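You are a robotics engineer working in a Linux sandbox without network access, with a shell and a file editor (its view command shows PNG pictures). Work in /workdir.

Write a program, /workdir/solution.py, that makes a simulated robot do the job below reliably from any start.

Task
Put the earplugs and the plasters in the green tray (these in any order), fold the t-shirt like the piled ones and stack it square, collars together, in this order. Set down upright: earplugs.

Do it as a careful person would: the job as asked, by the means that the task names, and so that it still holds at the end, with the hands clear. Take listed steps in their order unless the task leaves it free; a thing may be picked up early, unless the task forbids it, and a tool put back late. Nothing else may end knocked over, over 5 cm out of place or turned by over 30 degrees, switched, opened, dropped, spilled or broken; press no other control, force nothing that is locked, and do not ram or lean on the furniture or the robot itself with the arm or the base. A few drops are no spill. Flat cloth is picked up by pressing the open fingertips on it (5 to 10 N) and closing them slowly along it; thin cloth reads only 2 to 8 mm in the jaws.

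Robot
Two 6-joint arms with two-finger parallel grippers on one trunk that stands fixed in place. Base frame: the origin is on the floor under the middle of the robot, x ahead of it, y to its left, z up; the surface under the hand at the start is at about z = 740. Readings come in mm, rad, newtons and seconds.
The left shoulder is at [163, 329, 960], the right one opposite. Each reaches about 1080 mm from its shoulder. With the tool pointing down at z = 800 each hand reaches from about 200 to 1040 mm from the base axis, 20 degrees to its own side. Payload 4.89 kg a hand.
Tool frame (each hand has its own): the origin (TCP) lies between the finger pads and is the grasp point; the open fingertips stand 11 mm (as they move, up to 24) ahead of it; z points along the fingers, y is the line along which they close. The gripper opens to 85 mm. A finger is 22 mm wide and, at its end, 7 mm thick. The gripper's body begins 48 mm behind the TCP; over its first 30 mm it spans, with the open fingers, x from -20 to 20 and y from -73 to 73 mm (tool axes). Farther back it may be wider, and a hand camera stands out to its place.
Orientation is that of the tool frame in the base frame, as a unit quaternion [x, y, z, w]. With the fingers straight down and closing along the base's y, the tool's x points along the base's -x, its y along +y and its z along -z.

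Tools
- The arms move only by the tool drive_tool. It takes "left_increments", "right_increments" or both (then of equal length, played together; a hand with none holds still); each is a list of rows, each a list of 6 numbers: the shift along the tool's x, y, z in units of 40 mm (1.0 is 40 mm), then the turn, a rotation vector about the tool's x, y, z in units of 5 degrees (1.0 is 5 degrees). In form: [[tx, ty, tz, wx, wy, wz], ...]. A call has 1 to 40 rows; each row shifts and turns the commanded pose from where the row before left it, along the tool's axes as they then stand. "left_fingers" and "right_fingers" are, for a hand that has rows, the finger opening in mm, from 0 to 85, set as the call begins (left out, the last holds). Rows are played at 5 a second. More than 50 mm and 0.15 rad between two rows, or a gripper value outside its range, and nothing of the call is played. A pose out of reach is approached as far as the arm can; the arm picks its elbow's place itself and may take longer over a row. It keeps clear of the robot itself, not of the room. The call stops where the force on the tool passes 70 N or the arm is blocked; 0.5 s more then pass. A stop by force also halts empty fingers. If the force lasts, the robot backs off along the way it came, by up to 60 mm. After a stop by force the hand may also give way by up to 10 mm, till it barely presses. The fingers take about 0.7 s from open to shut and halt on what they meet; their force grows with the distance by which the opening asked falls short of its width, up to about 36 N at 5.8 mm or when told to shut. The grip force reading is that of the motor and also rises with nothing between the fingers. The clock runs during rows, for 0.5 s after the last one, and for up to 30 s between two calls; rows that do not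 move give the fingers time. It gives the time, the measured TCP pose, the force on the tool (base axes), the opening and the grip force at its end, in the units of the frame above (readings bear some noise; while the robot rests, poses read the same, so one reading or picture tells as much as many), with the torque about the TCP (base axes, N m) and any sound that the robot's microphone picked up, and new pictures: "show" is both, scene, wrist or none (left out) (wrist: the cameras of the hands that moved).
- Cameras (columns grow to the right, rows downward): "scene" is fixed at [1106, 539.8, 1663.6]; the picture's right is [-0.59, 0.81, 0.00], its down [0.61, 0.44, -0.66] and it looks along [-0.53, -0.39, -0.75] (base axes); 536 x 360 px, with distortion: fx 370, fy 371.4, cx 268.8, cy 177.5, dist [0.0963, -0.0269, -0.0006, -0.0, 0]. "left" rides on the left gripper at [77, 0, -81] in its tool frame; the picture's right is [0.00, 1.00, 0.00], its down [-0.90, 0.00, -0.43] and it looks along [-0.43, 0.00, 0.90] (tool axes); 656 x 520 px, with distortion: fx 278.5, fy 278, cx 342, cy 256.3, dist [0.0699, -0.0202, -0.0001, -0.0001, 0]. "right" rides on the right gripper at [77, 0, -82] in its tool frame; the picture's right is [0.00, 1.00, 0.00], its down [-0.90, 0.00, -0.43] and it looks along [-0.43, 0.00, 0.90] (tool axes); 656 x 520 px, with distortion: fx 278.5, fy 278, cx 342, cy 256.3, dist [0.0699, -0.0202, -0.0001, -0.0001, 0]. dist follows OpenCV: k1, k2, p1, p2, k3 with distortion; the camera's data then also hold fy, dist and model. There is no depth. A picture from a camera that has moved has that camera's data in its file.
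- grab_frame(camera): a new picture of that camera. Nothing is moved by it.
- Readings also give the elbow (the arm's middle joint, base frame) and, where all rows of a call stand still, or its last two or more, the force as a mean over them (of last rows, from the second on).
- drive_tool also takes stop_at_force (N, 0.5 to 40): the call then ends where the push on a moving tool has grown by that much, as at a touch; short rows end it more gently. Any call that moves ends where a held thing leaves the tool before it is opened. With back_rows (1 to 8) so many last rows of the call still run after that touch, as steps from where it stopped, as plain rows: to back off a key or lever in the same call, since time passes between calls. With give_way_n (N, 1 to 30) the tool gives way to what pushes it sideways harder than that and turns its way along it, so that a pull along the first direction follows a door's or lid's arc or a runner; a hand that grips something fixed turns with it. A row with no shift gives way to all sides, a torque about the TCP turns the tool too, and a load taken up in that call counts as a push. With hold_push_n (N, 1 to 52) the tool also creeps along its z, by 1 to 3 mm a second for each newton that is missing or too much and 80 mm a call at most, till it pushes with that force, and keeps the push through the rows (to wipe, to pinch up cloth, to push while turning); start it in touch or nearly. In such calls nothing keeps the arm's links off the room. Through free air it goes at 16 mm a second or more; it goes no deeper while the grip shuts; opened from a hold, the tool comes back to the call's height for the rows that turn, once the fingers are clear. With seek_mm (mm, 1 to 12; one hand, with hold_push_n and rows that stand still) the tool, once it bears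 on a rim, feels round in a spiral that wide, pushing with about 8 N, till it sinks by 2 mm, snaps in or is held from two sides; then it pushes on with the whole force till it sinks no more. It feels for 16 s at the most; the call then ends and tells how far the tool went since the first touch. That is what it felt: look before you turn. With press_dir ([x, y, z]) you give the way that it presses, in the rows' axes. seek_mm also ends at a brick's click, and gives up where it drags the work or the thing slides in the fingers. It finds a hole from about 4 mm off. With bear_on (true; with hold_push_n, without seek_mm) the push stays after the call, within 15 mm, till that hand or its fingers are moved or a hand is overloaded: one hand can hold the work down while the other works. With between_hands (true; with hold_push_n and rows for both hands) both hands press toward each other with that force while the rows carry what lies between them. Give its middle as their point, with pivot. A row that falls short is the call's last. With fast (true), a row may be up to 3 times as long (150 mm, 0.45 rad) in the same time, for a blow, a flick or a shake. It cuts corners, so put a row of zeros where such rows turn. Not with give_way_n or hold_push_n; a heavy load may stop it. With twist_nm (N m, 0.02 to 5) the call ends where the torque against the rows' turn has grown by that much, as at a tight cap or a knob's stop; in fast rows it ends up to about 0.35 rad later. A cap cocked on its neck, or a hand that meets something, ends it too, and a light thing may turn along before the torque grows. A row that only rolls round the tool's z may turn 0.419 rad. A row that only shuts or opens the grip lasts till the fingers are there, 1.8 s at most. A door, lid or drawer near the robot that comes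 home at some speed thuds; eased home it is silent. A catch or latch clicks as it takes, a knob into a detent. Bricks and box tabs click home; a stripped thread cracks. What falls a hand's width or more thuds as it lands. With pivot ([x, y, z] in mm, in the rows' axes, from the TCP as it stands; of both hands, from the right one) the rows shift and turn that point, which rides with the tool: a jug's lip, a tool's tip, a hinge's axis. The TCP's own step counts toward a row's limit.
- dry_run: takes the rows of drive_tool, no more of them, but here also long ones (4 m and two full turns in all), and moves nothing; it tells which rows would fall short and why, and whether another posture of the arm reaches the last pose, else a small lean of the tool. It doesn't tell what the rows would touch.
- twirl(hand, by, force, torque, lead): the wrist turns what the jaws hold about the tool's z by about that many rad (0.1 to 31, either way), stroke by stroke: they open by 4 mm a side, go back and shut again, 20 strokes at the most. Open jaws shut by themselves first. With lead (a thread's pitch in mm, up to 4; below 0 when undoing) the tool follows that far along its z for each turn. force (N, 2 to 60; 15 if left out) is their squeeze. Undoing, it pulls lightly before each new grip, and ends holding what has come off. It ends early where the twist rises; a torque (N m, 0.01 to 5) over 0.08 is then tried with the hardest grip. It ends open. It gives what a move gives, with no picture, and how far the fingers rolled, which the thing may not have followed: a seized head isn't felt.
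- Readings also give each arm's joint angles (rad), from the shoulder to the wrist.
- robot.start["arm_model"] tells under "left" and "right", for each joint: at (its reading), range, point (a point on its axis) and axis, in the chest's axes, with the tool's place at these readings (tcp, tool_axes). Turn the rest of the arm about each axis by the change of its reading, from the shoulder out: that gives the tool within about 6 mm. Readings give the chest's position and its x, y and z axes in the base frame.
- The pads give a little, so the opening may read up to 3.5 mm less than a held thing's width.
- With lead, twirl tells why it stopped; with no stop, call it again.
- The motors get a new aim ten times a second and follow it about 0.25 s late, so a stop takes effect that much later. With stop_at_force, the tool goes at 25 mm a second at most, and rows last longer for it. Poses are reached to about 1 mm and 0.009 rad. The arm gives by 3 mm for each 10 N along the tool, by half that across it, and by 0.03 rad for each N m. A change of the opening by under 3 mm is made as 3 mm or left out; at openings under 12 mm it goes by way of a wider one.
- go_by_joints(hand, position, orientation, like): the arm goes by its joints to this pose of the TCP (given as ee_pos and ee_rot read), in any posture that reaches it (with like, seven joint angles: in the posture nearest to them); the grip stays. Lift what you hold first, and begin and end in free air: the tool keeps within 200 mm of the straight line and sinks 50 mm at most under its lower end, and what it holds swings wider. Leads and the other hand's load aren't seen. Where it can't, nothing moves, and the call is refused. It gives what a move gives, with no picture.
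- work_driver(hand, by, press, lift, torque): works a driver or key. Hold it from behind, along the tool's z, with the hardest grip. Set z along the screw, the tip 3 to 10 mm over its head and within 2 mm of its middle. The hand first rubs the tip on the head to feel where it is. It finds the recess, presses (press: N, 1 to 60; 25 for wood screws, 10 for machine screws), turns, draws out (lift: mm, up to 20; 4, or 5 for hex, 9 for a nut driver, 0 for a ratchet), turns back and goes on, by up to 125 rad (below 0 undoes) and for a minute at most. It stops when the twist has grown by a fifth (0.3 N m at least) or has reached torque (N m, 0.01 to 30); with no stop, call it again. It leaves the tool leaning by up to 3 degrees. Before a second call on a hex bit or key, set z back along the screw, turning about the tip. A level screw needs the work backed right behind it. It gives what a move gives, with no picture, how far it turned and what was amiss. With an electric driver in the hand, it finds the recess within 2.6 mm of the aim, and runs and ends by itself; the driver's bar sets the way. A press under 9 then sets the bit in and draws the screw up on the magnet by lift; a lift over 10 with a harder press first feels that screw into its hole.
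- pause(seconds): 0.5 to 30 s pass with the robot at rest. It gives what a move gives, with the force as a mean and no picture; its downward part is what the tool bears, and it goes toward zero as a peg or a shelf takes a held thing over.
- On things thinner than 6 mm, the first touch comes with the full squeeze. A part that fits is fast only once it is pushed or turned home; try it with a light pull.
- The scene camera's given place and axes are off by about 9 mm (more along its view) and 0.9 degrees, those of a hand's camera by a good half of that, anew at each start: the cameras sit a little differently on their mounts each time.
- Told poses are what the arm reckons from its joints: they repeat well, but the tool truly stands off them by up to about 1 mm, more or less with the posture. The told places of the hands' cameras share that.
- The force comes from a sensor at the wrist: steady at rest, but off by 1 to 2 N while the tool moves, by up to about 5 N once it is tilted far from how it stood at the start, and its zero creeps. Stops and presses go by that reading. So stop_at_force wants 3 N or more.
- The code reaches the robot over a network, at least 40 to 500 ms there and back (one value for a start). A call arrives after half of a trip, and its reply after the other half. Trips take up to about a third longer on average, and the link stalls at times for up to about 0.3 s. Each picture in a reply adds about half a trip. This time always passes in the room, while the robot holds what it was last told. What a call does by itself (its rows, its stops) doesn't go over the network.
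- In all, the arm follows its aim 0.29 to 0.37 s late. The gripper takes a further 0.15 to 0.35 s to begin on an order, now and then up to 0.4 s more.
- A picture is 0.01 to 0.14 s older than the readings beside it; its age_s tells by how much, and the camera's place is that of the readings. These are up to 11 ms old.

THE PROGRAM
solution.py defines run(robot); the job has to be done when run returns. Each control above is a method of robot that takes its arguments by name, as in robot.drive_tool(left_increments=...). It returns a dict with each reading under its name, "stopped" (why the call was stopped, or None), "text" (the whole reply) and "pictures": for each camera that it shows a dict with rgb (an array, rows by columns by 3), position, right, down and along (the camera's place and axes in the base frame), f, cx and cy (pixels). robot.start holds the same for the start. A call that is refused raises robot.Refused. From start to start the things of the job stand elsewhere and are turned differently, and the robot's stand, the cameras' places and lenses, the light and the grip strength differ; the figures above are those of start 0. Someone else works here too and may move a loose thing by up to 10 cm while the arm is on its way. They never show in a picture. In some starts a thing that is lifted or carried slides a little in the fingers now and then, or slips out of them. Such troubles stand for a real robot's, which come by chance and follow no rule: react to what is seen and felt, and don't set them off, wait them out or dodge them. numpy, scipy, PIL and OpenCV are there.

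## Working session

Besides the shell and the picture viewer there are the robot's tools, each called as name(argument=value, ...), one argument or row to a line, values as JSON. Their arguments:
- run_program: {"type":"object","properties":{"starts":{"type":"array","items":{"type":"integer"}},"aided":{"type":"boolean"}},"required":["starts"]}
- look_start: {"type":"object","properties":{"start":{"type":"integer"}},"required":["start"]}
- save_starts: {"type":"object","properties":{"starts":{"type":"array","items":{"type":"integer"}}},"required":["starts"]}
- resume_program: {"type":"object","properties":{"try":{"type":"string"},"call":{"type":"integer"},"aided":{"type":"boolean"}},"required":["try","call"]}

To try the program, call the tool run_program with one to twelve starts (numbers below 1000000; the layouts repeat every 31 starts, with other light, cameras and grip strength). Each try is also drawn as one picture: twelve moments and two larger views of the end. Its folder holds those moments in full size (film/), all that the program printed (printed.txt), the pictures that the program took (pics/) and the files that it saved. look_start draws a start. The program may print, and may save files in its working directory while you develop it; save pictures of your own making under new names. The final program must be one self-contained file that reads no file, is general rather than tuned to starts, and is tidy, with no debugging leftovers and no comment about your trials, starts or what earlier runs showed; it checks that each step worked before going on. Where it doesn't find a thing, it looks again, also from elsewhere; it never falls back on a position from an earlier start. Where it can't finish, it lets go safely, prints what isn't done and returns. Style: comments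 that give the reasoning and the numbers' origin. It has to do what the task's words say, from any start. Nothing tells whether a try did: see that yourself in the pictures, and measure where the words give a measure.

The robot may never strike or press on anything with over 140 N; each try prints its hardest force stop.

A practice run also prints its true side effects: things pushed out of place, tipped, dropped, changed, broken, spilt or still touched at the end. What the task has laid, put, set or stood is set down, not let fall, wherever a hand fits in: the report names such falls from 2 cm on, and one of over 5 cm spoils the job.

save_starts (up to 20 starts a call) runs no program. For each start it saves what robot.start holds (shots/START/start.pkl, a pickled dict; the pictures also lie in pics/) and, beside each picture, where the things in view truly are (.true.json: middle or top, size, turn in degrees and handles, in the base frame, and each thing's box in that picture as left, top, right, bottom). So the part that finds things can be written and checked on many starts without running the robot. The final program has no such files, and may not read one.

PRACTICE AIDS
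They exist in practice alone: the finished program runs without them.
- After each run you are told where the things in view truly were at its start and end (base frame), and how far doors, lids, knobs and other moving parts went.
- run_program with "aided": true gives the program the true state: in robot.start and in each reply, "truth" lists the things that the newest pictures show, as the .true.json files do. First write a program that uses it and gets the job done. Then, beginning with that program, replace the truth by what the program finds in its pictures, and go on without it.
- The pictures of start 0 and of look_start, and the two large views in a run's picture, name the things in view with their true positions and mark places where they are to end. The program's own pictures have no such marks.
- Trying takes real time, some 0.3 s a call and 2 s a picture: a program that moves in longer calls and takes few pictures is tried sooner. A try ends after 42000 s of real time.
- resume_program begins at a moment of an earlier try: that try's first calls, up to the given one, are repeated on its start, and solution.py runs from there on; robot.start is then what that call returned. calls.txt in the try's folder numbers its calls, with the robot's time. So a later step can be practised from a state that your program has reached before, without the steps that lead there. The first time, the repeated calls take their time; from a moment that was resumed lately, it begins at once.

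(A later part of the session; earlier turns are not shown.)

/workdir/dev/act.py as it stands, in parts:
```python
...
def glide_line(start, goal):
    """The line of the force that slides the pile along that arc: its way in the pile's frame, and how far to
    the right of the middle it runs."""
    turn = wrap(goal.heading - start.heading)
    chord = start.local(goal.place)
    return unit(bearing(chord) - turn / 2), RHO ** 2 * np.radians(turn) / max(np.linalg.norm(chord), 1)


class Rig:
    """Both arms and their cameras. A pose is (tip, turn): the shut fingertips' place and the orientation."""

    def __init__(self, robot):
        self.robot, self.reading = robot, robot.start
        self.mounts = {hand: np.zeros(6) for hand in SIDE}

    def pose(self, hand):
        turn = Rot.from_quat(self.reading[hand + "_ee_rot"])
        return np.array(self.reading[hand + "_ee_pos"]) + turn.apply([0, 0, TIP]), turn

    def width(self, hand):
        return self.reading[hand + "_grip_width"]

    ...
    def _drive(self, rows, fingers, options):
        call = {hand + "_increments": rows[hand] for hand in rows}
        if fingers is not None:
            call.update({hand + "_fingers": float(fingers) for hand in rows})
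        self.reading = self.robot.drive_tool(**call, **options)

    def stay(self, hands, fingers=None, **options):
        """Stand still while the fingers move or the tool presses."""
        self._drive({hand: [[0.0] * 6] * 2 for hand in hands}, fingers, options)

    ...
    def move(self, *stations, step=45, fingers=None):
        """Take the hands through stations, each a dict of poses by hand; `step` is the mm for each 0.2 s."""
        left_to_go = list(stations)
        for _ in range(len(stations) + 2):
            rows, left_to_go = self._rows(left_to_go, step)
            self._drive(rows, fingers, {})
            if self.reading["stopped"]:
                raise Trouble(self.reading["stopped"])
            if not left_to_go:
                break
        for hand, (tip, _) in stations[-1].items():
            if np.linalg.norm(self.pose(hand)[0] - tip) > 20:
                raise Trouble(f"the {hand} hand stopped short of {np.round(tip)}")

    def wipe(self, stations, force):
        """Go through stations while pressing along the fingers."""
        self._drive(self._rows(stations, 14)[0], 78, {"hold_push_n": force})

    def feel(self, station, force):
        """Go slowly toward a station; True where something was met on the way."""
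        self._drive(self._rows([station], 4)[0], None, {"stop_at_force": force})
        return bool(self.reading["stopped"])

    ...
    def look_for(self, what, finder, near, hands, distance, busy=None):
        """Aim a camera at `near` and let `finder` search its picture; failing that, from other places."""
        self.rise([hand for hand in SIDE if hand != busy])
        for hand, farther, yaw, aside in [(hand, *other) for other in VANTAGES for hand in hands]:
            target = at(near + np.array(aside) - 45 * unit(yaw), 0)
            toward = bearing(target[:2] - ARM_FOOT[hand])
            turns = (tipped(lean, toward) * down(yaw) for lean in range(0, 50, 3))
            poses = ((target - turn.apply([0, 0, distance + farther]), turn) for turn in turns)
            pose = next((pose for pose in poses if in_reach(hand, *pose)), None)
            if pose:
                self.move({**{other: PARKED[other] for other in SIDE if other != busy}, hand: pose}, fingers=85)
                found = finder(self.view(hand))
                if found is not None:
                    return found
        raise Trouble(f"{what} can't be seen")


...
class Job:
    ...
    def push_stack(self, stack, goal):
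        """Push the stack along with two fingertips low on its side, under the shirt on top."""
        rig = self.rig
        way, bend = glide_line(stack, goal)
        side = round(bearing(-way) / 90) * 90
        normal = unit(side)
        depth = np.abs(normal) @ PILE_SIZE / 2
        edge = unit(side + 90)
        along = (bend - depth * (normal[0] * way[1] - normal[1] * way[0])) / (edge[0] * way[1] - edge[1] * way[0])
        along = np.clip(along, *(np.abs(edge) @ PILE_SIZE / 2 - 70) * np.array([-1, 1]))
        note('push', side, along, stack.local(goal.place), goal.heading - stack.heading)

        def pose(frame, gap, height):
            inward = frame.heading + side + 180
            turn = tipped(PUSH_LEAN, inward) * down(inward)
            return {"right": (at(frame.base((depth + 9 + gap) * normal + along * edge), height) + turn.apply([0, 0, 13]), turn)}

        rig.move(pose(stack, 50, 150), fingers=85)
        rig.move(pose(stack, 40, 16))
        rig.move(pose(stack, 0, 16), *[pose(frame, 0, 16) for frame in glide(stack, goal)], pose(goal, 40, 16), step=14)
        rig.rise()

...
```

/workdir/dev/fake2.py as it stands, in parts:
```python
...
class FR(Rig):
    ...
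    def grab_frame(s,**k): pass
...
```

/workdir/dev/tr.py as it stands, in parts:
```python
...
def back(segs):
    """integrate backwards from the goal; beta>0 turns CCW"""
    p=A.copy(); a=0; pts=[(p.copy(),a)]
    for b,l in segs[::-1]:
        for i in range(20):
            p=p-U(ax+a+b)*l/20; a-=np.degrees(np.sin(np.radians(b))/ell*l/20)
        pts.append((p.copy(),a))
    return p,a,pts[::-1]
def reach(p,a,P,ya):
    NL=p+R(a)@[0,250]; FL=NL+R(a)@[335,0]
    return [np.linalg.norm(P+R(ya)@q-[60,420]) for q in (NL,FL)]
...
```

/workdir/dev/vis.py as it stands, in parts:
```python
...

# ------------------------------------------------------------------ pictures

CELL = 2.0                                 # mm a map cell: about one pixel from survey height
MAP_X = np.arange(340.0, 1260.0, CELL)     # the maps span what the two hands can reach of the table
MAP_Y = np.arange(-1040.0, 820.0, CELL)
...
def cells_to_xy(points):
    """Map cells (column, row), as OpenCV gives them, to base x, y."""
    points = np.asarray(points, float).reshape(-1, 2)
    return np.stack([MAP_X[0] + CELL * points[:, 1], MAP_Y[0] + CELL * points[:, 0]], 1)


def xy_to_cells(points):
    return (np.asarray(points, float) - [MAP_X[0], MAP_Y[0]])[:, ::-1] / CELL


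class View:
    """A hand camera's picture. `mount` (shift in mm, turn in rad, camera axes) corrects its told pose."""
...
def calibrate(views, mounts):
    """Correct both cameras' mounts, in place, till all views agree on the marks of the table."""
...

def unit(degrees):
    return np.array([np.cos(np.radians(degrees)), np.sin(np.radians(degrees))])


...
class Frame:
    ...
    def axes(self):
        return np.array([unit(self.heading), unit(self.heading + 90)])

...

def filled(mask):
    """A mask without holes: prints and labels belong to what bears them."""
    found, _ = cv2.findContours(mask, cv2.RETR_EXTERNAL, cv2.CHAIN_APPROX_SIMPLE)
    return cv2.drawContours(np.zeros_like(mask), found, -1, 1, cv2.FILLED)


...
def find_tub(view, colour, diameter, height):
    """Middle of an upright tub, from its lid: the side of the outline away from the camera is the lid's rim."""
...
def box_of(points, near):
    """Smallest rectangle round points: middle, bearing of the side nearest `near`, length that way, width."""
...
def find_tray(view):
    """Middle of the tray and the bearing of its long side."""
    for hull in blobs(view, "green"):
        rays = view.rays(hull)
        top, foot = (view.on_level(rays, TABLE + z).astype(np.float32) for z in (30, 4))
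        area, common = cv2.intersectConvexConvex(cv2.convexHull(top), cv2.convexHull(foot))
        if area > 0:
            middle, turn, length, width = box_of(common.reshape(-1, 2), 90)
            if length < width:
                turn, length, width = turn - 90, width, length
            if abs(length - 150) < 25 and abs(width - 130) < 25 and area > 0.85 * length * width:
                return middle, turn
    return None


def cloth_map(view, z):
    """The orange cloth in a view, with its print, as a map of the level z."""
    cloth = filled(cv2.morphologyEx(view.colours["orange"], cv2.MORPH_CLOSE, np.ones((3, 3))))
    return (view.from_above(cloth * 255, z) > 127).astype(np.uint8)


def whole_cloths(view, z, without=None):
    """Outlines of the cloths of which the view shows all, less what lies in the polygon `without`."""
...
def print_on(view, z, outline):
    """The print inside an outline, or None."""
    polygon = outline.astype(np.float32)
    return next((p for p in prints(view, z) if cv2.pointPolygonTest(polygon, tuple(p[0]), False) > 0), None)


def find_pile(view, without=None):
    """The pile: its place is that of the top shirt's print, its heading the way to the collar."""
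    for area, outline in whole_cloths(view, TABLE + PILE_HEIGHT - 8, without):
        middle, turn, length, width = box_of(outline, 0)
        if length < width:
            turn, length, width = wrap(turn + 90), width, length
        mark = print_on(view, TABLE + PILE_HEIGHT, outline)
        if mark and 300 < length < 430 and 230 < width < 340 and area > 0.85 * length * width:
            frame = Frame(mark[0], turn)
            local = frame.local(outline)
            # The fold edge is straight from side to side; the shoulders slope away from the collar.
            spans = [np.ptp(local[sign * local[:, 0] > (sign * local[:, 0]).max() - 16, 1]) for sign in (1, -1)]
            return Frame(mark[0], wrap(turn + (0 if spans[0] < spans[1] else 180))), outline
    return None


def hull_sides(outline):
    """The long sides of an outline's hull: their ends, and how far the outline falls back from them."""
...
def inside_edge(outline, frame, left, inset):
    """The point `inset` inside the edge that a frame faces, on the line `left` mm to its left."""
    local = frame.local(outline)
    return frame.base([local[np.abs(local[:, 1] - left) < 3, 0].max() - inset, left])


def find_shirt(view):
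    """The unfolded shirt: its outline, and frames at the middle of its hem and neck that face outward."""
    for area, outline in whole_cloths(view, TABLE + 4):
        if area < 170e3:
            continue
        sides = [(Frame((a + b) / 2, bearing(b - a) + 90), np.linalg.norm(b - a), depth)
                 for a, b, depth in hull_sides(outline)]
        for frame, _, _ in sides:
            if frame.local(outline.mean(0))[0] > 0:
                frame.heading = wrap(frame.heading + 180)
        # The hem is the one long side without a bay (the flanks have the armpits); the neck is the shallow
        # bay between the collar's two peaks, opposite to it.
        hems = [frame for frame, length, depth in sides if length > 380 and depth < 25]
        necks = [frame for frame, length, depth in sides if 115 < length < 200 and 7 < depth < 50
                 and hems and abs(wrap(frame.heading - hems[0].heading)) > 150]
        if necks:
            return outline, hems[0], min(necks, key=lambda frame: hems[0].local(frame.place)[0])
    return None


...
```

run_program(
  starts=[52,58,100,101,102,103,104,105,106,107,108,109],
  aided=true,
)

```text
start 52: the program ran to its end; ended at 58 s after 33 calls; force stops 0; side effects: none; picture: runs/020_start52/film.png
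truly, at the start (base frame, mm): earplugs middle [643.0, 449.0, 766.0], turned -155.0 degrees; green tray top [498.0, 360.0, 744.0], turned -90.0 degrees; plasters middle [662.0, -286.0, 762.0], turned -94.0 degrees; orange t-shirt middle [707.0, 21.0, 750.0], its own corners (two of the hem, then the upper outer ends) [[450.0, 206.0, 742.0], [474.0, -268.0, 750.0], [847.0, -293.0, 743.0], [771.0, 388.0, 766.0]], the middle of its top edge [935.0, 64.0, 742.0], 70% lying open; green tray middle [498.0, 360.0, 755.0], turned -90.0 degrees; folded orange t-shirt middle [660.0, -526.0, 769.0], turned -101.0 degrees
truly, at the end (base frame, mm): earplugs middle [499.0, 393.0, 770.0], turned -154.0 degrees; green tray top [498.0, 360.0, 744.0], turned -90.0 degrees; plasters middle [498.0, 327.0, 766.0], turned -94.0 degrees; orange t-shirt middle [707.0, 21.0, 750.0], its own corners (two of the hem, then the upper outer ends) [[450.0, 206.0, 742.0], [474.0, -268.0, 750.0], [847.0, -293.0, 743.0], [771.0, 388.0, 766.0]], the middle of its top edge [935.0, 64.0, 742.0], 70% lying open; green tray middle [498.0, 360.0, 755.0], turned -90.0 degrees

start 58: the program ran to its end; ended at 64 s after 33 calls; force stops 0; side effects: none; picture: runs/020_start58/film.png
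truly, at the start (base frame, mm): earplugs middle [728.0, 339.0, 766.0], turned -121.0 degrees; green tray top [598.0, 310.0, 744.0], turned -90.0 degrees; plasters middle [779.0, -344.0, 762.0], turned -72.0 degrees; orange t-shirt middle [807.0, -29.0, 750.0], its own corners (two of the hem, then the upper outer ends) [[550.0, 156.0, 742.0], [574.0, -318.0, 750.0], [947.0, -343.0, 743.0], [871.0, 338.0, 766.0]], the middle of its top edge [1035.0, 14.0, 742.0], 70% lying open; green tray middle [598.0, 310.0, 755.0], turned -90.0 degrees
truly, at the end (base frame, mm): earplugs middle [599.0, 344.0, 770.0], turned -121.0 degrees; green tray top [598.0, 310.0, 744.0], turned -90.0 degrees; plasters middle [598.0, 277.0, 766.0], turned -58.0 degrees; orange t-shirt middle [807.0, -29.0, 750.0], its own corners (two of the hem, then the upper outer ends) [[550.0, 156.0, 742.0], [574.0, -318.0, 750.0], [947.0, -343.0, 743.0], [871.0, 338.0, 766.0]], the middle of its top edge [1035.0, 14.0, 742.0], 70% lying open; green tray middle [598.0, 310.0, 755.0], turned -90.0 degrees

start 100: the program ran to its end; ended at 67 s after 33 calls; force stops 0; side effects: none; picture: runs/020_start100/film.png
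truly, at the start (base frame, mm): earplugs middle [744.0, 378.0, 766.0], turned -67.0 degrees; green tray top [598.0, 360.0, 744.0], turned -90.0 degrees; plasters middle [802.0, -314.0, 762.0], turned -93.0 degrees; orange t-shirt middle [807.0, 21.0, 750.0], its own corners (two of the hem, then the upper outer ends) [[550.0, 206.0, 742.0], [574.0, -268.0, 750.0], [947.0, -293.0, 743.0], [871.0, 388.0, 766.0]], the middle of its top edge [1035.0, 64.0, 742.0], 70% lying open; green tray middle [598.0, 360.0, 755.0], turned -90.0 degrees
truly, at the end (base frame, mm): earplugs middle [598.0, 394.0, 770.0], turned -68.0 degrees; green tray top [598.0, 360.0, 744.0], turned -90.0 degrees; plasters middle [598.0, 326.0, 766.0], turned -94.0 degrees; orange t-shirt middle [807.0, 21.0, 750.0], its own corners (two of the hem, then the upper outer ends) [[550.0, 206.0, 742.0], [574.0, -268.0, 750.0], [947.0, -293.0, 743.0], [871.0, 388.0, 766.0]], the middle of its top edge [1035.0, 64.0, 742.0], 70% lying open; green tray middle [598.0, 360.0, 755.0], turned -90.0 degrees

start 101: the program ran to its end; ended at 61 s after 33 calls; force stops 0; side effects: none; picture: runs/020_start101/film.png
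truly, at the start (base frame, mm): earplugs middle [752.0, 412.0, 766.0], turned -79.0 degrees; green tray top [598.0, 360.0, 744.0], turned -90.0 degrees; plasters middle [792.0, -304.0, 762.0], turned -92.0 degrees; orange t-shirt middle [807.0, 21.0, 750.0], its own corners (two of the hem, then the upper outer ends) [[550.0, 206.0, 742.0], [574.0, -268.0, 750.0], [947.0, -293.0, 743.0], [871.0, 388.0, 766.0]], the middle of its top edge [1035.0, 64.0, 742.0], 70% lying open; green tray middle [598.0, 360.0, 755.0], turned -90.0 degrees; folded orange t-shirt middle [729.0, -506.0, 769.0], turned -92.0 degrees; folded orange t-shirt middle [734.0, -517.0, 749.0], turned -95.0 degrees
truly, at the end (base frame, mm): earplugs middle [598.0, 394.0, 770.0], turned -79.0 degrees; green tray top [598.0, 360.0, 744.0], turned -90.0 degrees; plasters middle [597.0, 325.0, 766.0], turned -77.0 degrees; orange t-shirt middle [807.0, 21.0, 750.0], its own corners (two of the hem, then the upper outer ends) [[550.0, 206.0, 742.0], [574.0, -268.0, 750.0], [947.0, -293.0, 743.0], [871.0, 388.0, 766.0]], the middle of its top edge [1035.0, 64.0, 742.0], 70% lying open; green tray middle [598.0, 360.0, 755.0], turned -90.0 degrees

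start 102: the program ran to its end; ended at 63 s after 33 calls; force stops 0; side effects: none; picture: runs/020_start102/film.png
truly, at the start (base frame, mm): earplugs middle [746.0, 254.0, 766.0], turned -167.0 degrees; green tray top [598.0, 210.0, 744.0], turned -90.0 degrees; plasters middle [733.0, -465.0, 762.0], turned -51.0 degrees; orange t-shirt middle [807.0, -129.0, 750.0], its own corners (two of the hem, then the upper outer ends) [[550.0, 56.0, 742.0], [574.0, -418.0, 750.0], [947.0, -443.0, 743.0], [871.0, 238.0, 766.0]], the middle of its top edge [1035.0, -86.0, 742.0], 70% lying open; green tray middle [598.0, 210.0, 755.0], turned -90.0 degrees
truly, at the end (base frame, mm): earplugs middle [597.0, 242.0, 770.0], turned -167.0 degrees; green tray top [598.0, 210.0, 744.0], turned -90.0 degrees; plasters middle [599.0, 176.0, 766.0], turned -53.0 degrees; orange t-shirt middle [807.0, -129.0, 750.0], its own corners (two of the hem, then the upper outer ends) [[550.0, 56.0, 742.0], [574.0, -418.0, 750.0], [947.0, -443.0, 743.0], [871.0, 238.0, 766.0]], the middle of its top edge [1035.0, -86.0, 742.0], 70% lying open; green tray middle [598.0, 210.0, 755.0], turned -90.0 degrees

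start 103: the program ran to its end; ended at 59 s after 33 calls; force stops 0; side effects: none; picture: runs/020_start103/film.png
truly, at the start (base frame, mm): earplugs middle [664.0, 325.0, 766.0], turned -75.0 degrees; green tray top [548.0, 360.0, 744.0], turned -90.0 degrees; plasters middle [690.0, -291.0, 762.0], turned -85.0 degrees; orange t-shirt middle [757.0, 21.0, 750.0], its own corners (two of the hem, then the upper outer ends) [[500.0, 206.0, 742.0], [524.0, -268.0, 750.0], [897.0, -293.0, 743.0], [821.0, 388.0, 766.0]], the middle of its top edge [985.0, 64.0, 742.0], 70% lying open; green tray middle [548.0, 360.0, 755.0], turned -90.0 degrees
truly, at the end (base frame, mm): earplugs middle [549.0, 392.0, 770.0], turned -75.0 degrees; green tray top [548.0, 360.0, 744.0], turned -90.0 degrees; plasters middle [547.0, 329.0, 766.0], turned -85.0 degrees; orange t-shirt middle [757.0, 21.0, 750.0], its own corners (two of the hem, then the upper outer ends) [[500.0, 206.0, 742.0], [524.0, -268.0, 750.0], [897.0, -293.0, 743.0], [821.0, 388.0, 766.0]], the middle of its top edge [985.0, 64.0, 742.0], 70% lying open; green tray middle [548.0, 360.0, 755.0], turned -90.0 degrees

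start 104: the program ran to its end; ended at 63 s after 33 calls; force stops 0; side effects: none; picture: runs/020_start104/film.png
truly, at the start (base frame, mm): earplugs middle [737.0, 175.0, 766.0], turned -109.0 degrees; green tray top [598.0, 210.0, 744.0], turned -90.0 degrees; plasters middle [768.0, -452.0, 762.0], turned -70.0 degrees; orange t-shirt middle [807.0, -129.0, 750.0], its own corners (two of the hem, then the upper outer ends) [[550.0, 56.0, 742.0], [574.0, -417.0, 750.0], [947.0, -443.0, 743.0], [871.0, 239.0, 766.0]], the middle of its top edge [1035.0, -86.0, 742.0], 70% lying open; green tray middle [598.0, 210.0, 755.0], turned -90.0 degrees
truly, at the end (base frame, mm): earplugs middle [599.0, 243.0, 770.0], turned -124.0 degrees; green tray top [598.0, 210.0, 744.0], turned -90.0 degrees; plasters middle [598.0, 177.0, 766.0], turned -70.0 degrees; orange t-shirt middle [807.0, -129.0, 750.0], its own corners (two of the hem, then the upper outer ends) [[550.0, 56.0, 742.0], [574.0, -417.0, 750.0], [947.0, -443.0, 743.0], [871.0, 239.0, 766.0]], the middle of its top edge [1035.0, -86.0, 742.0], 70% lying open; green tray middle [598.0, 210.0, 755.0], turned -90.0 degrees

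start 105: the program ran to its end; ended at 87 s after 42 calls; force stops 0; side effects: none; picture: runs/020_start105/film.png
truly, at the start (base frame, mm): earplugs middle [718.0, 377.0, 766.0], turned 103.0 degrees; green tray top [598.0, 260.0, 744.0], turned -90.0 degrees; plasters middle [791.0, -412.0, 762.0], turned -85.0 degrees; orange t-shirt middle [807.0, -79.0, 750.0], its own corners (two of the hem, then the upper outer ends) [[550.0, 106.0, 742.0], [574.0, -368.0, 750.0], [947.0, -393.0, 743.0], [871.0, 288.0, 766.0]], the middle of its top edge [1035.0, -36.0, 742.0], 70% lying open; green tray middle [598.0, 260.0, 755.0], turned -90.0 degrees; folded orange t-shirt middle [785.0, -618.0, 769.0], turned -95.0 degrees
truly, at the end (base frame, mm): earplugs middle [599.0, 293.0, 770.0], turned 101.0 degrees; green tray top [598.0, 260.0, 744.0], turned -90.0 degrees; plasters middle [599.0, 229.0, 766.0], turned -85.0 degrees; orange t-shirt middle [807.0, -79.0, 750.0], its own corners (two of the hem, then the upper outer ends) [[550.0, 106.0, 742.0], [574.0, -368.0, 750.0], [947.0, -393.0, 743.0], [871.0, 288.0, 766.0]], the middle of its top edge [1035.0, -36.0, 742.0], 70% lying open; green tray middle [598.0, 260.0, 755.0], turned -90.0 degrees
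TROUBLE earplugs not gripped

start 106: the program ran to its end; ended at 58 s after 33 calls; force stops 0; side effects: none; picture: runs/020_start106/film.png
truly, at the start (base frame, mm): earplugs middle [752.0, 236.0, 766.0], turned 102.0 degrees; green tray top [598.0, 210.0, 744.0], turned -90.0 degrees; plasters middle [718.0, -451.0, 762.0], turned -99.0 degrees; orange t-shirt middle [807.0, -129.0, 750.0], its own corners (two of the hem, then the upper outer ends) [[550.0, 56.0, 742.0], [574.0, -418.0, 750.0], [947.0, -443.0, 743.0], [871.0, 238.0, 766.0]], the middle of its top edge [1035.0, -86.0, 742.0], 70% lying open; green tray middle [598.0, 210.0, 755.0], turned -90.0 degrees
truly, at the end (base frame, mm): earplugs middle [599.0, 243.0, 770.0], turned 102.0 degrees; green tray top [598.0, 210.0, 744.0], turned -90.0 degrees; plasters middle [598.0, 177.0, 766.0], turned -98.0 degrees; orange t-shirt middle [807.0, -129.0, 750.0], its own corners (two of the hem, then the upper outer ends) [[550.0, 56.0, 742.0], [574.0, -418.0, 750.0], [947.0, -443.0, 743.0], [871.0, 238.0, 766.0]], the middle of its top edge [1035.0, -86.0, 742.0], 70% lying open; green tray middle [598.0, 210.0, 755.0], turned -90.0 degrees

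start 107: the program ran to its end; ended at 58 s after 33 calls; force stops 0; side effects: none; picture: runs/020_start107/film.png
truly, at the start (base frame, mm): earplugs middle [802.0, 471.0, 766.0], turned 61.0 degrees; green tray top [548.0, 360.0, 744.0], turned -90.0 degrees; plasters middle [724.0, -276.0, 762.0], turned -97.0 degrees; orange t-shirt middle [757.0, 21.0, 750.0], its own corners (two of the hem, then the upper outer ends) [[500.0, 206.0, 742.0], [524.0, -268.0, 750.0], [897.0, -293.0, 743.0], [821.0, 388.0, 766.0]], the middle of its top edge [985.0, 64.0, 742.0], 70% lying open; green tray middle [548.0, 360.0, 755.0], turned -90.0 degrees
truly, at the end (base frame, mm): earplugs middle [550.0, 393.0, 770.0], turned 60.0 degrees; green tray top [548.0, 360.0, 744.0], turned -90.0 degrees; plasters middle [547.0, 326.0, 766.0], turned -124.0 degrees; orange t-shirt middle [757.0, 21.0, 750.0], its own corners (two of the hem, then the upper outer ends) [[500.0, 206.0, 742.0], [524.0, -268.0, 750.0], [897.0, -293.0, 743.0], [821.0, 388.0, 766.0]], the middle of its top edge [985.0, 64.0, 742.0], 70% lying open; green tray middle [548.0, 360.0, 755.0], turned -90.0 degrees

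start 108: the program ran to its end; ended at 61 s after 33 calls; force stops 0; side effects: none; picture: runs/020_start108/film.png
truly, at the start (base frame, mm): earplugs middle [673.0, 254.0, 766.0], turned -111.0 degrees; green tray top [548.0, 310.0, 744.0], turned -90.0 degrees; plasters middle [748.0, -329.0, 762.0], turned -114.0 degrees; orange t-shirt middle [757.0, -29.0, 750.0], its own corners (two of the hem, then the upper outer ends) [[500.0, 156.0, 742.0], [524.0, -318.0, 750.0], [897.0, -343.0, 743.0], [821.0, 338.0, 766.0]], the middle of its top edge [985.0, 14.0, 742.0], 70% lying open; green tray middle [548.0, 310.0, 755.0], turned -90.0 degrees; folded orange t-shirt middle [723.0, -574.0, 769.0], turned -98.0 degrees; folded orange t-shirt middle [726.0, -584.0, 749.0], turned -101.0 degrees
truly, at the end (base frame, mm): earplugs middle [549.0, 345.0, 770.0], turned -111.0 degrees; green tray top [548.0, 310.0, 744.0], turned -90.0 degrees; plasters middle [546.0, 276.0, 766.0], turned -99.0 degrees; orange t-shirt middle [757.0, -29.0, 750.0], its own corners (two of the hem, then the upper outer ends) [[500.0, 156.0, 742.0], [524.0, -318.0, 750.0], [897.0, -343.0, 743.0], [821.0, 338.0, 766.0]], the middle of its top edge [985.0, 14.0, 742.0], 70% lying open; green tray middle [548.0, 310.0, 755.0], turned -90.0 degrees

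start 109: the program ran to its end; ended at 66 s after 33 calls; force stops 0; side effects: none; picture: runs/020_start109/film.png
truly, at the start (base frame, mm): earplugs middle [730.0, 231.0, 766.0], turned -102.0 degrees; green tray top [548.0, 210.0, 744.0], turned -90.0 degrees; plasters middle [651.0, -438.0, 762.0], turned -94.0 degrees; orange t-shirt middle [757.0, -129.0, 750.0], its own corners (two of the hem, then the upper outer ends) [[500.0, 56.0, 742.0], [524.0, -417.0, 750.0], [897.0, -443.0, 743.0], [821.0, 239.0, 766.0]], the middle of its top edge [985.0, -86.0, 742.0], 70% lying open; green tray middle [548.0, 210.0, 755.0], turned -90.0 degrees
truly, at the end (base frame, mm): earplugs middle [549.0, 244.0, 770.0], turned -132.0 degrees; green tray top [548.0, 210.0, 744.0], turned -90.0 degrees; plasters middle [548.0, 177.0, 766.0], turned -94.0 degrees; orange t-shirt middle [757.0, -129.0, 750.0], its own corners (two of the hem, then the upper outer ends) [[500.0, 56.0, 742.0], [524.0, -417.0, 750.0], [897.0, -443.0, 743.0], [821.0, 239.0, 766.0]], the middle of its top edge [985.0, -86.0, 742.0], 70% lying open; green tray middle [548.0, 210.0, 755.0], turned -90.0 degrees
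```

```bash
cd /workdir; for d in runs/020_*; do echo "== $d"; grep ">> [fTt]\|>> after\|held thing" $d/log.txt | sed 's/array//g' | cut -c1-230; done
```

```text
== runs/020_start100
>> found (([599.2, 360.3]), 89.68730926513672) {'earplugs': ([744.3, 376. ]), 'plasters': ([ 801.8, -314.8])} [ 751.2 -544. ] True
>> after earplugs [599. 393.] (([597. , 360.3]), 89.55221557617188)
>> after plasters [597.3 324.7] (([597.6, 359.7]), 89.75183868408203)
== runs/020_start101
>> found (([597.8, 359.8]), 89.83650207519531) {'earplugs': ([751.4, 411.7]), 'plasters': ([ 791.4, -304.8])} [ 731.4 -506.6] True
>> after earplugs [597.5 393.1] (([597.6, 360.7]), 89.86070251464844)
>> after plasters [597.4 325.2] (([597.1, 360. ]), 90.50993138551712)
== runs/020_start102
>> found (([598.7, 210.9]), 90.07983374595642) {'earplugs': ([744.9, 255.1]), 'plasters': ([ 733.4, -464.2])} [ 792.8 -697.6] False
>> after earplugs [597.  242.5] (([597.2, 210.9]), 89.76132202148438)
>> after plasters [599.4 176.2] (([598. , 211.1]), 90.03708913549781)
== runs/020_start103
>> found (([548.4, 362.3]), 89.63404846191406) {'earplugs': ([663.2, 326.1]), 'plasters': ([ 689.2, -290. ])} [ 757.6 -544.5] False
>> after earplugs [548.9 391.8] (([548. , 359.9]), 90.00252102012746)
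>> after plasters [548.5 328. ] (([547.9, 361. ]), 90.31838542222977)
== runs/020_start104
>> found (([599.2, 210.8]), 90.04235952347517) {'earplugs': ([736.8, 175.7]), 'plasters': ([ 768.4, -453.2])} [ 739.1 -669.5] False
>> after earplugs [599.  242.6] (([598.7, 209.9]), 89.98456573486328)
>> after plasters [598.6 177.1] (([597.7, 210.8]), 90.1803909689188)
== runs/020_start105
>> found (([600. , 261.1]), 89.97596740722656) {'earplugs': ([718.8, 377.3]), 'plasters': ([ 790.7, -413.1])} [ 787.7 -619.1] True
>> TROUBLE earplugs not gripped
>> truth [{'name': 'earplugs', 'centre': [684.0, 455.0, 766.0], 'size': [44.0, 44.0, 52.0], 'yaw': 101.0, 'tilt': 0, 'foot_top_z': [740.0, 792.0]}]
>> after earplugs [599.1 292.7] (([599.5, 260.8]), 90.0310395155102)
>> after plasters [599.7 229.2] (([599. , 262.4]), 89.40060424804688)
== runs/020_start106
>> found (([598.7, 211.4]), 89.96244812011719) {'earplugs': ([751.8, 237.6]), 'plasters': ([ 718.6, -451.2])} [ 804.  -655.4] False
>> after earplugs [599.  242.4] (([598.5, 211.1]), 89.76605224609375)
>> after plasters [599.8 178.4] (([598.4, 211.2]), 90.62600946426392)
== runs/020_start107
>> found (([548.3, 360.1]), 90.12069576978683) {'earplugs': ([800.9, 470.6]), 'plasters': ([ 724.5, -278.1])} None False
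>> after earplugs [549.1 391.8] (([549.1, 359.9]), 89.87684631347656)
>> after plasters [548.1 326.4] (([547.4, 360.3]), 90.07317206263542)
== runs/020_start108
>> found (([548.9, 310.1]), 90.14155173301697) {'earplugs': ([673.1, 254.5]), 'plasters': ([ 749. , -329.8])} [ 726.5 -574.4] False
>> after earplugs [548.3 343.8] (([549.3, 311.2]), 90.05580606684089)
>> after plasters [547.8 277.1] (([547.8, 310.6]), 90.42837190628052)
== runs/020_start109
>> found (([548.6, 209.8]), 90.07495003938675) {'earplugs': ([730. , 230.8]), 'plasters': ([ 651.1, -439.6])} [ 719.9 -645.1] False
>> after earplugs [549.7 242.4] (([548.2, 210.3]), 89.57102966308594)
>> after plasters [548.3 177.4] (([548. , 209.9]), 89.84103393554688)
== runs/020_start52
>> found (([499.4, 361.3]), 90.07098320126534) {'earplugs': ([644. , 448.1]), 'plasters': ([ 661.9, -285.3])} [ 663.3 -527.6] False
>> after earplugs [499.2 390.8] (([498.2, 359.7]), 90.16195158660412)
>> after plasters [498.4 326.7] (([497.5, 360.6]), 90.28222206234932)
== runs/020_start58
>> found (([598. , 311.4]), 89.80488586425781) {'earplugs': ([727. , 340.7]), 'plasters': ([ 778.9, -344.4])} [ 736.9 -577.5] True
>> after earplugs [598.9 343.9] (([598.5, 311. ]), 89.71946716308594)
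>> after plasters [598.4 277.4] (([597.1, 311.3]), 89.5598373413086)
```

```bash
cd /workdir; cat > dev/head.py <<'E'
"""Put the earplugs and the plasters in the green tray, fold the t-shirt and stack it on the pile.

The shirt lies face up and must end face up, so all folds go under. Two hands lift it by a fold line and lay it
down again, twice: by the line of its left side, which leaves a strip with both sides folded under, and across
the strip's middle, which halves it straight onto the pile. Only the right arm reaches the pile where it stands,
so the pile is slid toward the middle for that and pushed back afterwards.

Lengths are in mm and angles in degrees unless said otherwise; a height counts from the table top.
"""
import cv2
import numpy as np
from scipy.optimize import least_squares
from scipy.spatial.transform import Rotation as Rot

# The things, by their measured sizes.
TABLE = 740.0
TUBS = {"earplugs": ("yellow", 44, 52), "plasters": ("blue", 48, 44)}      # colour, diameter, height
TRAY_SIZE, TRAY_RIM, TRAY_FLOOR = np.array([150, 130]), 30, 4
PILE_SIZE, PILE_HEIGHT = np.array([372, 286]), 39                          # collar to fold, side to side

# The robot, by its description and arm model.
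SIDE = {"left": 1, "right": -1}
ARM_FOOT = {"left": np.array([60.0, 420.0]), "right": np.array([60.0, -420.0])}      # the first joints' axes
TIP = 24.0                                 # shut fingertips stand this far ahead of the TCP
UP = np.array([0, 0, 1.0])


class Trouble(Exception):
    """A step did not work; the message says what was seen or felt."""


# ------------------------------------------------------------------ geometry

def unit(degrees):
    return np.array([np.cos(np.radians(degrees)), np.sin(np.radians(degrees))])


def bearing(vector):
    return float(np.degrees(np.arctan2(vector[1], vector[0])))


def wrap(degrees):
    return (degrees + 180) % 360 - 180


class Frame:
    """A place on the table and a heading. Its own coordinates are (ahead, to the left)."""

    def __init__(self, place, heading):
        self.place, self.heading = np.array(place, float), float(heading)
        self.axes = np.array([unit(heading), unit(heading + 90)])

    def base(self, points):
        return self.place + np.asarray(points, float) @ self.axes

    def local(self, points):
        return (np.asarray(points, float) - self.place) @ self.axes.T

    def moved(self, ahead, left=0.0, turn=0.0):
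        return Frame(self.base([ahead, left]), self.heading + turn)

    def rectangle(self, size):
        return self.base(np.array([[1, 1], [1, -1], [-1, -1], [-1, 1]]) * size / 2)


def at(xy, height):
    """The point `height` above the table."""
    return np.array([xy[0], xy[1], TABLE + height])


def yawed(degrees):
    return Rot.from_euler("z", degrees, degrees=True)


def down(yaw=0.0):
    """Fingers straight down, closing along the bearing yaw + 90; the camera is on the side yaw + 180."""
    return yawed(yaw) * Rot.from_quat([0, 1, 0, 0])


def tipped(degrees, toward):
    """The turn that swings a tool's fingertips out toward a bearing."""
    return Rot.from_rotvec(np.radians(degrees) * np.r_[unit(toward - 90), 0])


def lean_of(turn):
    """How far the fingers are from pointing straight down."""
    return np.degrees(np.arccos(min(1.0, -turn.apply(UP)[2])))


def in_reach(hand, tip, turn):
    """Whether the arm gets there with its elbow still bent. From the arm model: the wrist lies 242 behind the
    TCP, 134 beside the arm's plane and 100 off the forearm's end; the straight arm spans 817 from z = 960."""
    along = turn.apply(UP)
    wrist = tip - (242 + TIP) * along - np.r_[ARM_FOOT[hand], 960]
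    radius = max(np.linalg.norm(wrist[:2]), 135)
    plane = unit(bearing(wrist) + SIDE[hand] * np.degrees(np.arcsin(134 / radius)))
    offset = 100 * unit(bearing([along[:2] @ plane, along[2]]) + 90)
    return np.linalg.norm([np.sqrt(radius ** 2 - 134 ** 2), wrist[2]] - offset) < 804


def leaning(hand, tip, turn, toward, most):
    """The orientation tipped toward a bearing just as far as reach demands."""
    for lean in range(0, most + 1, 2):
        if in_reach(hand, tip, tipped(lean, toward) * turn):
            return tipped(lean, toward) * turn
    raise Trouble(f"the {hand} hand can't reach {np.round(tip)}")


def nearer_hand(xy):
    return min(SIDE, key=lambda hand: np.linalg.norm(xy - ARM_FOOT[hand]))


def glide(start, goal):
    """Frames along the circular arc from one frame to another."""
    turn, chord = wrap(goal.heading - start.heading), start.local(goal.place)
    return [start.moved(*Frame((0, 0), turn * (part - 1) / 2).base(
        chord * part * np.sinc(part * turn / 360) / np.sinc(turn / 360)), part * turn) for part in (0.25, 0.5, 0.75, 1)]


def glide_force(start, goal):
    """The line of the force that slides the pile along that arc: its way in the pile's frame, and how far to
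    the right of the middle it runs. Friction acts about 150 from the middle of a slab of the pile's size."""
    turn, chord = wrap(goal.heading - start.heading), start.local(goal.place)
    return unit(bearing(chord) - turn / 2), 150 ** 2 * np.radians(turn) / max(np.linalg.norm(chord), 1)


E
python3 - <<'E'
s=open('/workdir/dev/vis.py').read()
s=s[s.index('# ------------------------------------------------------------------ pictures'):]
a=s.index('def unit(degrees):'); b=s.index('def filled(mask):')
s=s[:a]+s[b:]
s=s.replace('''for z in (30, 4))''','''for z in (TRAY_RIM, TRAY_FLOOR))''')
s=s.replace('''    """Middle of the tray and the bearing of its long side."""''','''    """The tray, heading along its long side. Its plan is what the outline covers at both rim and floor level."""''')
s=s.replace('''            if abs(length - 150) < 25 and abs(width - 130) < 25 and area > 0.85 * length * width:
                return middle, turn''','''            if np.abs([length, width] - TRAY_SIZE).max() < 25 and area > 0.85 * length * width:
                return Frame(middle, turn)''')
s=s.replace('''            return Frame(mark[0], wrap(turn + (0 if spans[0] < spans[1] else 180))), outline''','''            return Frame(mark[0], wrap(turn + (0 if spans[0] < spans[1] else 180)))''')
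s=s.replace('''    """The pile: its place is that of the top shirt's print, its heading the way to the collar."""''','''    """The bare pile, heading toward its collar. The print is in the middle of a folded shirt, and marks the top
    shirt's place better than the outline of them all."""''')
s=s.replace("if mark and 300 < length < 430 and 230 < width < 340 and area > 0.85 * length * width:","if mark and np.abs([length, width] - PILE_SIZE).max() < 60 and area > 0.85 * length * width:")
s=s.replace('''            frame = Frame(mark[0], turn)
            local = frame.local(outline)
''','''            local = Frame(mark[0], turn).local(outline)
''')
a=s.index('def find_shirt(view):')
s=s[:a]+'''def find_shirt(view, without):
    """The unfolded shirt: its outline, and frames at the middle of its hem and neck that face outward."""
    for area, outline in whole_cloths(view, TABLE + 4, without):
        if area < 1.6 * PILE_SIZE.prod():
            continue
        sides = []
        for a, b, depth in hull_sides(outline):
            side = Frame((a + b) / 2, bearing(b - a) + 90)
            outward = Frame(side.place, wrap(side.heading + (180 if side.local(outline.mean(0))[0] > 0 else 0)))
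            sides.append((outward, np.linalg.norm(b - a), depth))
        # The hem (475) is the one long side without a bay, as the flanks have the armpits. The neck is the
        # shallow bay between the collar's two peaks (155 apart), opposite to it.
        hems = [side for side, length, depth in sides if length > 380 and depth < 25]
        necks = [side for side, length, depth in sides if 115 < length < 200 and 7 < depth < 50
                 and hems and abs(wrap(side.heading - hems[0].heading)) > 150]
        if necks:
            return outline, hems[0], min(necks, key=lambda side: hems[0].local(side.place)[0])
    return None


class Strip:
    """The shirt with its sides folded under. Its frame is on its middle line, level with the collar's peaks."""

    def __init__(self, outline, mark):
        middle, turn, self.length, _ = box_of(outline, bearing(mark - outline.mean(0)))
        self.outline, self.frame = outline, Frame(middle, turn)
        along = np.linspace(60 - self.length / 2, self.length / 2 - 90, 12)      # clear of hem and shoulders
        edges = np.array([self.edges(place) for place in along])
        slope, offset = np.polyfit(along, edges.mean(1), 1)
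        self.frame = self.frame.moved(0, offset, np.degrees(slope))
        self.frame = self.frame.moved(self.frame.local(outline)[:, 0].max())
        self.widths, self.mark = np.ptp(edges, axis=1), self.frame.local(mark)

    def edges(self, along):
        """The right and the left edge at one place along the strip."""
        local = self.frame.local(self.outline)
        across = local[np.abs(local[:, 0] - along) < 8, 1]
        return across.min(), across.max()


def find_strip(view, without):
    for area, outline in whole_cloths(view, TABLE + 10, without):
        mark = print_on(view, TABLE + 15, outline)
        if mark and area > 1.15 * PILE_SIZE.prod():
            return Strip(outline, mark[0])
    return None


def find_stack(view, near):
    """The outline of the stack that is expected at a frame, and the frame of the print on its top."""
    for _, outline in whole_cloths(view, TABLE + PILE_HEIGHT + 6):
        mark = print_on(view, TABLE + PILE_HEIGHT + 14, outline)
        if mark and np.linalg.norm(mark[0] - near.place) < 150:
            return outline, Frame(mark[0], near.heading + (mark[1] - near.heading) % 180 - 90)
    return None
'''
open('/workdir/dev/see.py','w').write(s)
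E
cat > dev/do.py <<'E'


# ------------------------------------------------------------------ moving

# Beside the work and high enough to be out of the other hand's pictures.
PARKED = {hand: (at([480, 560 * side], 330), down()) for hand, side in SIDE.items()}
# Other ways to look at a place: how much farther off, the yaw, and the aim's offset.
VANTAGES = [(0, 0, (0, 0)), (70, 0, (40, 0)), (70, 35, (-40, 60)), (70, -35, (-40, -60))]
# Aims whose pictures overlap and cover all of the table that is in reach.
SWEEP = [np.array([x, y], float) for x in (600, 880) for y in (0, 300, 600, -300, -600)]


class Rig:
    """Both arms and their cameras. A pose is (tip, turn): the shut fingertips' place and the orientation.
    A station is a dict of poses by hand."""

    def __init__(self, robot):
        self.robot, self.reading = robot, robot.start
        self.mounts = {hand: np.zeros(6) for hand in SIDE}
        self.taken_from = {}               # the station at which the hands gripped what they now hold

    def pose(self, hand):
        turn = Rot.from_quat(self.reading[hand + "_ee_rot"])
        return np.array(self.reading[hand + "_ee_pos"]) + turn.apply(TIP * UP), turn

    def width(self, hand):
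        return self.reading[hand + "_grip_width"]

    def view(self, hand):
        return View(self.robot.grab_frame(camera=hand)["pictures"][hand], hand, self.mounts[hand])

    def _drive(self, rows, fingers, options):
        call = {hand + "_increments": rows[hand] for hand in rows}
        if fingers is not None:
            call.update({hand + "_fingers": float(fingers) for hand in rows})
        try:
            self.reading = self.robot.drive_tool(**call, **options)
        except self.robot.Refused as refusal:
            raise Trouble(f"a move was refused: {refusal}") from None

    def _rows(self, stations, step):
        """One call's rows (40 at most, each under 0.15 rad) along straight lines from where the hands are
        through the stations, and the stations that are left."""
        here = {hand: self.pose(hand) for hand in stations[0]}
        rows = {hand: [] for hand in here}
        for index, station in enumerate(stations):
            spins = {hand: (here[hand][1].inv() * station[hand][1]).as_rotvec() for hand in here}
            count = int(max(1, *(np.ceil(max(np.linalg.norm(station[hand][0] - here[hand][0]) / step,
                                             np.linalg.norm(spins[hand]) / 0.14)) for hand in here)))
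            if index and len(rows[next(iter(here))]) + count > 40:
                return rows, stations[index:]
            for hand, (start, turn) in here.items():
                spin = Rot.from_rotvec(spins[hand] / count)
                for _ in range(min(count, 40)):
                    shift = turn.inv().apply((station[hand][0] - start) / count) + TIP * UP - spin.apply(TIP * UP)
                    rows[hand].append([*map(float, shift / 40), *map(float, spin.as_rotvec(degrees=True) / 5)])
                    turn = turn * spin
            if count > 40:
                return rows, stations
            here = dict(station)
        return rows, []

    def move(self, *stations, step=45, fingers=None):
        """Take the hands through stations; `step` is the mm for each row of 0.2 s."""
        left_to_go = list(stations)
        for _ in range(len(stations) + 2):
            rows, left_to_go = self._rows(left_to_go, step)
            self._drive(rows, fingers, {})
            if self.reading["stopped"]:
                raise Trouble(self.reading["stopped"])
            if not left_to_go:
                break
        for hand, (tip, _) in stations[-1].items():
            if np.linalg.norm(self.pose(hand)[0] - tip) > 20:
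                raise Trouble(f"the {hand} hand stopped short of {np.round(tip)}")

    def stay(self, hands, fingers=None, **options):
        """Stand still while the fingers move or the tool presses."""
        self._drive({hand: [[0.0] * 6] * 2 for hand in hands}, fingers, options)

    def feel(self, station, force):
        """Go slowly toward a station; True where the call ended on the way."""
        self._drive(self._rows([station], 4)[0], None, {"stop_at_force": force})
        return bool(self.reading["stopped"])

    def wipe(self, stations, force):
        """Go slowly through stations while pressing along the fingers."""
        self._drive(self._rows(stations, 14)[0], None, {"hold_push_n": force})

    def rise(self, hands=tuple(SIDE), fingers=None):
        """Draw the hands that are low back along their fingers, to well over the tubs and the stack."""
        low = {hand: (tip - turn.apply((TABLE + 150 - tip[2]) * UP), turn)
               for hand in hands for tip, turn in [self.pose(hand)] if tip[2] < TABLE + 105}
        if low:
            self.move(low, fingers=fingers)

    def pinch(self, station, opening, press, full):
        """Pinch up flat cloth: press the open fingertips on it and shut them along it. Jaws that read less than
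        `full` have missed the lower layers, and try again with more force."""
        def above(height):                 # a tipped finger touches with its corner, 11 off its middle
            return {hand: (tip + UP * (height + 11 * abs(turn.apply([1, 0, 0])[2])), turn)
                    for hand, (tip, turn) in station.items()}

        self.move(above(60), above(30), above(5), fingers=opening)
        self.stay(station, hold_push_n=press)
        self.taken_from = above(10)
        self.stay(station, fingers=0, hold_push_n=press)
        for more in (3, 6):
            thin = [hand for hand in station if self.width(hand) < full]
            if thin:
                self.stay(thin, fingers=opening, hold_push_n=4)
                self.stay(thin, fingers=0, hold_push_n=press + more)
        self.check_cloth()

    def check_cloth(self):
        for hand in SIDE:
            if not 1.2 < self.width(hand) < 25:                # cloth reads 2 to 8, empty jaws 0
                raise Trouble(f"there is no cloth in the {hand} hand")

    def lay(self, stations):
        """Lay the hanging cloth down, slowly so that it doesn't swing, and release it. Should it leave a hand
        on the way, the other ends the move; a look tells later how it lies."""
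        try:
            self.move(*stations, step=26)
        except Trouble as trouble:
            print(f"While laying the shirt down: {trouble}")
            self.move(stations[-1], step=26)
        self.release(35)                   # no wider, or the fingers would shove the fold

    def release(self, opening):
        self.stay(self.taken_from, fingers=opening)
        self.taken_from = {}

    def let_go(self):
        """Set what is still held down where it was taken, open and draw back."""
        if any(self.width(hand) > 1.2 for hand in self.taken_from):
            def above(height):
                return {hand: (tip + height * UP, turn) for hand, (tip, turn) in self.taken_from.items()}

            self.move({hand: (self.pose(hand)[0] + 20 * UP, self.pose(hand)[1]) for hand in self.taken_from},
                      above(50), above(20), step=30)
            self.feel(above(0), 5)
        if self.taken_from:
            self.release(max(self.width(hand) for hand in self.taken_from) + 25)
        self.rise()

    def look(self, hand, aim, distance, yaw=0, busy=None):
        """A view of `aim` from as nearly above as the arm allows, or None if it is out of reach."""
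        target = at(aim - 45 * unit(yaw), 0)                   # the fingers hide the picture's lower part
        toward = bearing(target[:2] - ARM_FOOT[hand])
        for lean in range(0, 50, 3):
            turn = tipped(lean, toward) * down(yaw)
            tip = target - turn.apply(distance * UP)
            if in_reach(hand, tip, turn):
                free = [other for other in SIDE if other != busy]
                self.rise(free)
                self.move({**{other: PARKED[other] for other in free}, hand: (tip, turn)}, fingers=85)
                return self.view(hand)
        return None

    def look_for(self, what, finder, near, hands, distance, busy=None, sweep=True):
        """Let `finder` search a view of `near`; failing that, views from elsewhere and then of the whole table."""
        looks = [] if near is None else [(hand, near + aside, distance + farther, yaw)
                                         for farther, yaw, aside in VANTAGES for hand in hands]
        if sweep:
            looks += [(nearer_hand(aim), aim, max(distance, 400), 0) for aim in SWEEP if nearer_hand(aim) != busy]
        for look in looks:
            view = self.look(*look, busy=busy)
            found = view and finder(view)
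            if found is not None:
                return found
        raise Trouble(f"{what} can't be seen")


# ------------------------------------------------------------------ the job

# Three stations with the hands turned three ways: a mount's error then shifts the views against each other.
SURVEY = [{"left": (at([640, 280], 440), tipped(12, 10) * down(100)),
           "right": (at([660, -460], 370), down(100))},
          {"left": (at([660, 200], 530), tipped(12, 0) * down()),
           "right": (at([640, -520], 530), tipped(12, 0) * down())},
          {"left": (at([600, 330], 390), down(-100)),
           "right": (at([620, -470], 440), tipped(12, -10) * down(-100))}]

# A hanging strip's side folds open a little, which widens the folded shirt by about a tenth at its collar end.
STRIP_WIDTH = 261
STRIP_LENGTH = 688                         # the shirt, from the collar's peaks to the hem
LANE = 83                                  # the strip's heading: across the table, so that each arm has an end
# The hands' path for the side folds: how far out to the right of the lane, height, roll, slant, slack. Going out
# at 45 degrees lays the right sleeve and side down without dragging them. At the turn, the cloth still in the air
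# is the strip's width; the way back lays it over them, and the left side hangs and lands in between. The slant
# allows for the sleeve, which lands sooner than the hem; the slack lets the last fold lie flat.
LAY_SIDES = [(5, 542, 35, -7.2, 0), (321, 226, 45, -7.2, 0), (241, 216, 40, -5.8, 0), (152, 162, 30, -2.9, 0),
             (68, 78, 20, -1, 7), (15, 18, 15, 0, 20)]
# The hands' path for the half fold: how far ahead of the pile's fold edge, height, roll. The hanging shirt is
# brought over the pile's collar end, set on it, and laid back at 45 degrees.
LAY_HALF = [(305, 440, 15), (348, 418, 15), (345, 365, 15), (130, 175, 15), (12, 58, 10)]
# Gripped this far inside the strip's edges, the folded-in sides (105 wide) hang from their own middles and so
# don't swing out.
INSET = 55
OPENING, PRESS = 50, 11
TWIST = {"left": 8, "right": 10}           # both grips turn a little inward, to the same end
AIM = (4, -4, -1)
SETTLE = 1.5
SLIDE_FINGERS = 76


class Job:
    def __init__(self, robot):
        self.rig = Rig(robot)
        self.tray, self.tubs, self.cloth = None, {}, None
        self.shirt_near = self.pile_near = None
        self.pile = self.home = None       # the pile's frame now, and where it belongs
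        self.stacked = False
        self.to_do = ["the earplugs and the plasters are not both in the tray", "the t-shirt is not folded and stacked"]

    def survey(self):
        """Look over the table, calibrate the cameras by it and note where things are."""
        views = []
        for station in SURVEY:
            self.rig.move(station, fingers=85)
            views += [self.rig.view(hand) for hand in station]
        calibrate(views, self.rig.mounts)

        def first(finder):
            return next((found for found in map(finder, views) if found is not None), None)

        self.tubs = {name: first(lambda view: find_tub(view, *TUBS[name])) for name in TUBS}
        self.cloth = cloth_map(views[2], TABLE + 4) | cloth_map(views[3], TABLE + 4)
        _, _, stats, middles = cv2.connectedComponentsWithStats(cv2.morphologyEx(self.cloth, cv2.MORPH_OPEN, np.ones((5, 5))))
        areas = stats[1:, cv2.CC_STAT_AREA] * CELL ** 2
        large = [cells_to_xy(middles[1 + i])[0] for i in np.argsort(-areas) if areas[i] > 0.3 * PILE_SIZE.prod()]
        self.shirt_near, self.pile_near = (large + [None, None])[:2]           # the open shirt is the larger
        self.tray = first(find_tray) or self.rig.look_for("the tray", find_tray, None, SIDE, 400)

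    # The tubs

    def slot(self, name):
        """Each tub has a half of the tray, the earplugs the left one."""
        return self.tray.base([34 if name == "earplugs" else -34, 0])

    def astray(self):
        return [name for name in TUBS
                if self.tubs[name] is None or np.linalg.norm(self.tubs[name] - self.slot(name)) > 15]

    def look_at_tray(self):
        def tray_and_tubs(view):
            tray = find_tray(view)
            return tray and (tray, {name: find_tub(view, *TUBS[name]) for name in TUBS})

        self.tray, tubs = self.rig.look_for("the tray", tray_and_tubs, self.tray.place, [nearer_hand(self.tray.place)], 260)
        return tubs

    def fill_tray(self):
        """Carry tubs until a look shows both in their places; one may slip, or be moved before it is gripped."""
        for _ in range(6):
            try:
                for name in self.astray():
                    self.carry(name)
            except Trouble as trouble:
                print(f"Looking again, as {trouble}")
                self.rig.let_go()
            for name, seen in self.look_at_tray().items():
                self.tubs[name] = self.search_tub(name) if seen is None else seen
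            if not self.astray():
                return
        raise Trouble("the tubs don't stay in their places")

    def search_tub(self, name):
        near = self.tubs[name]
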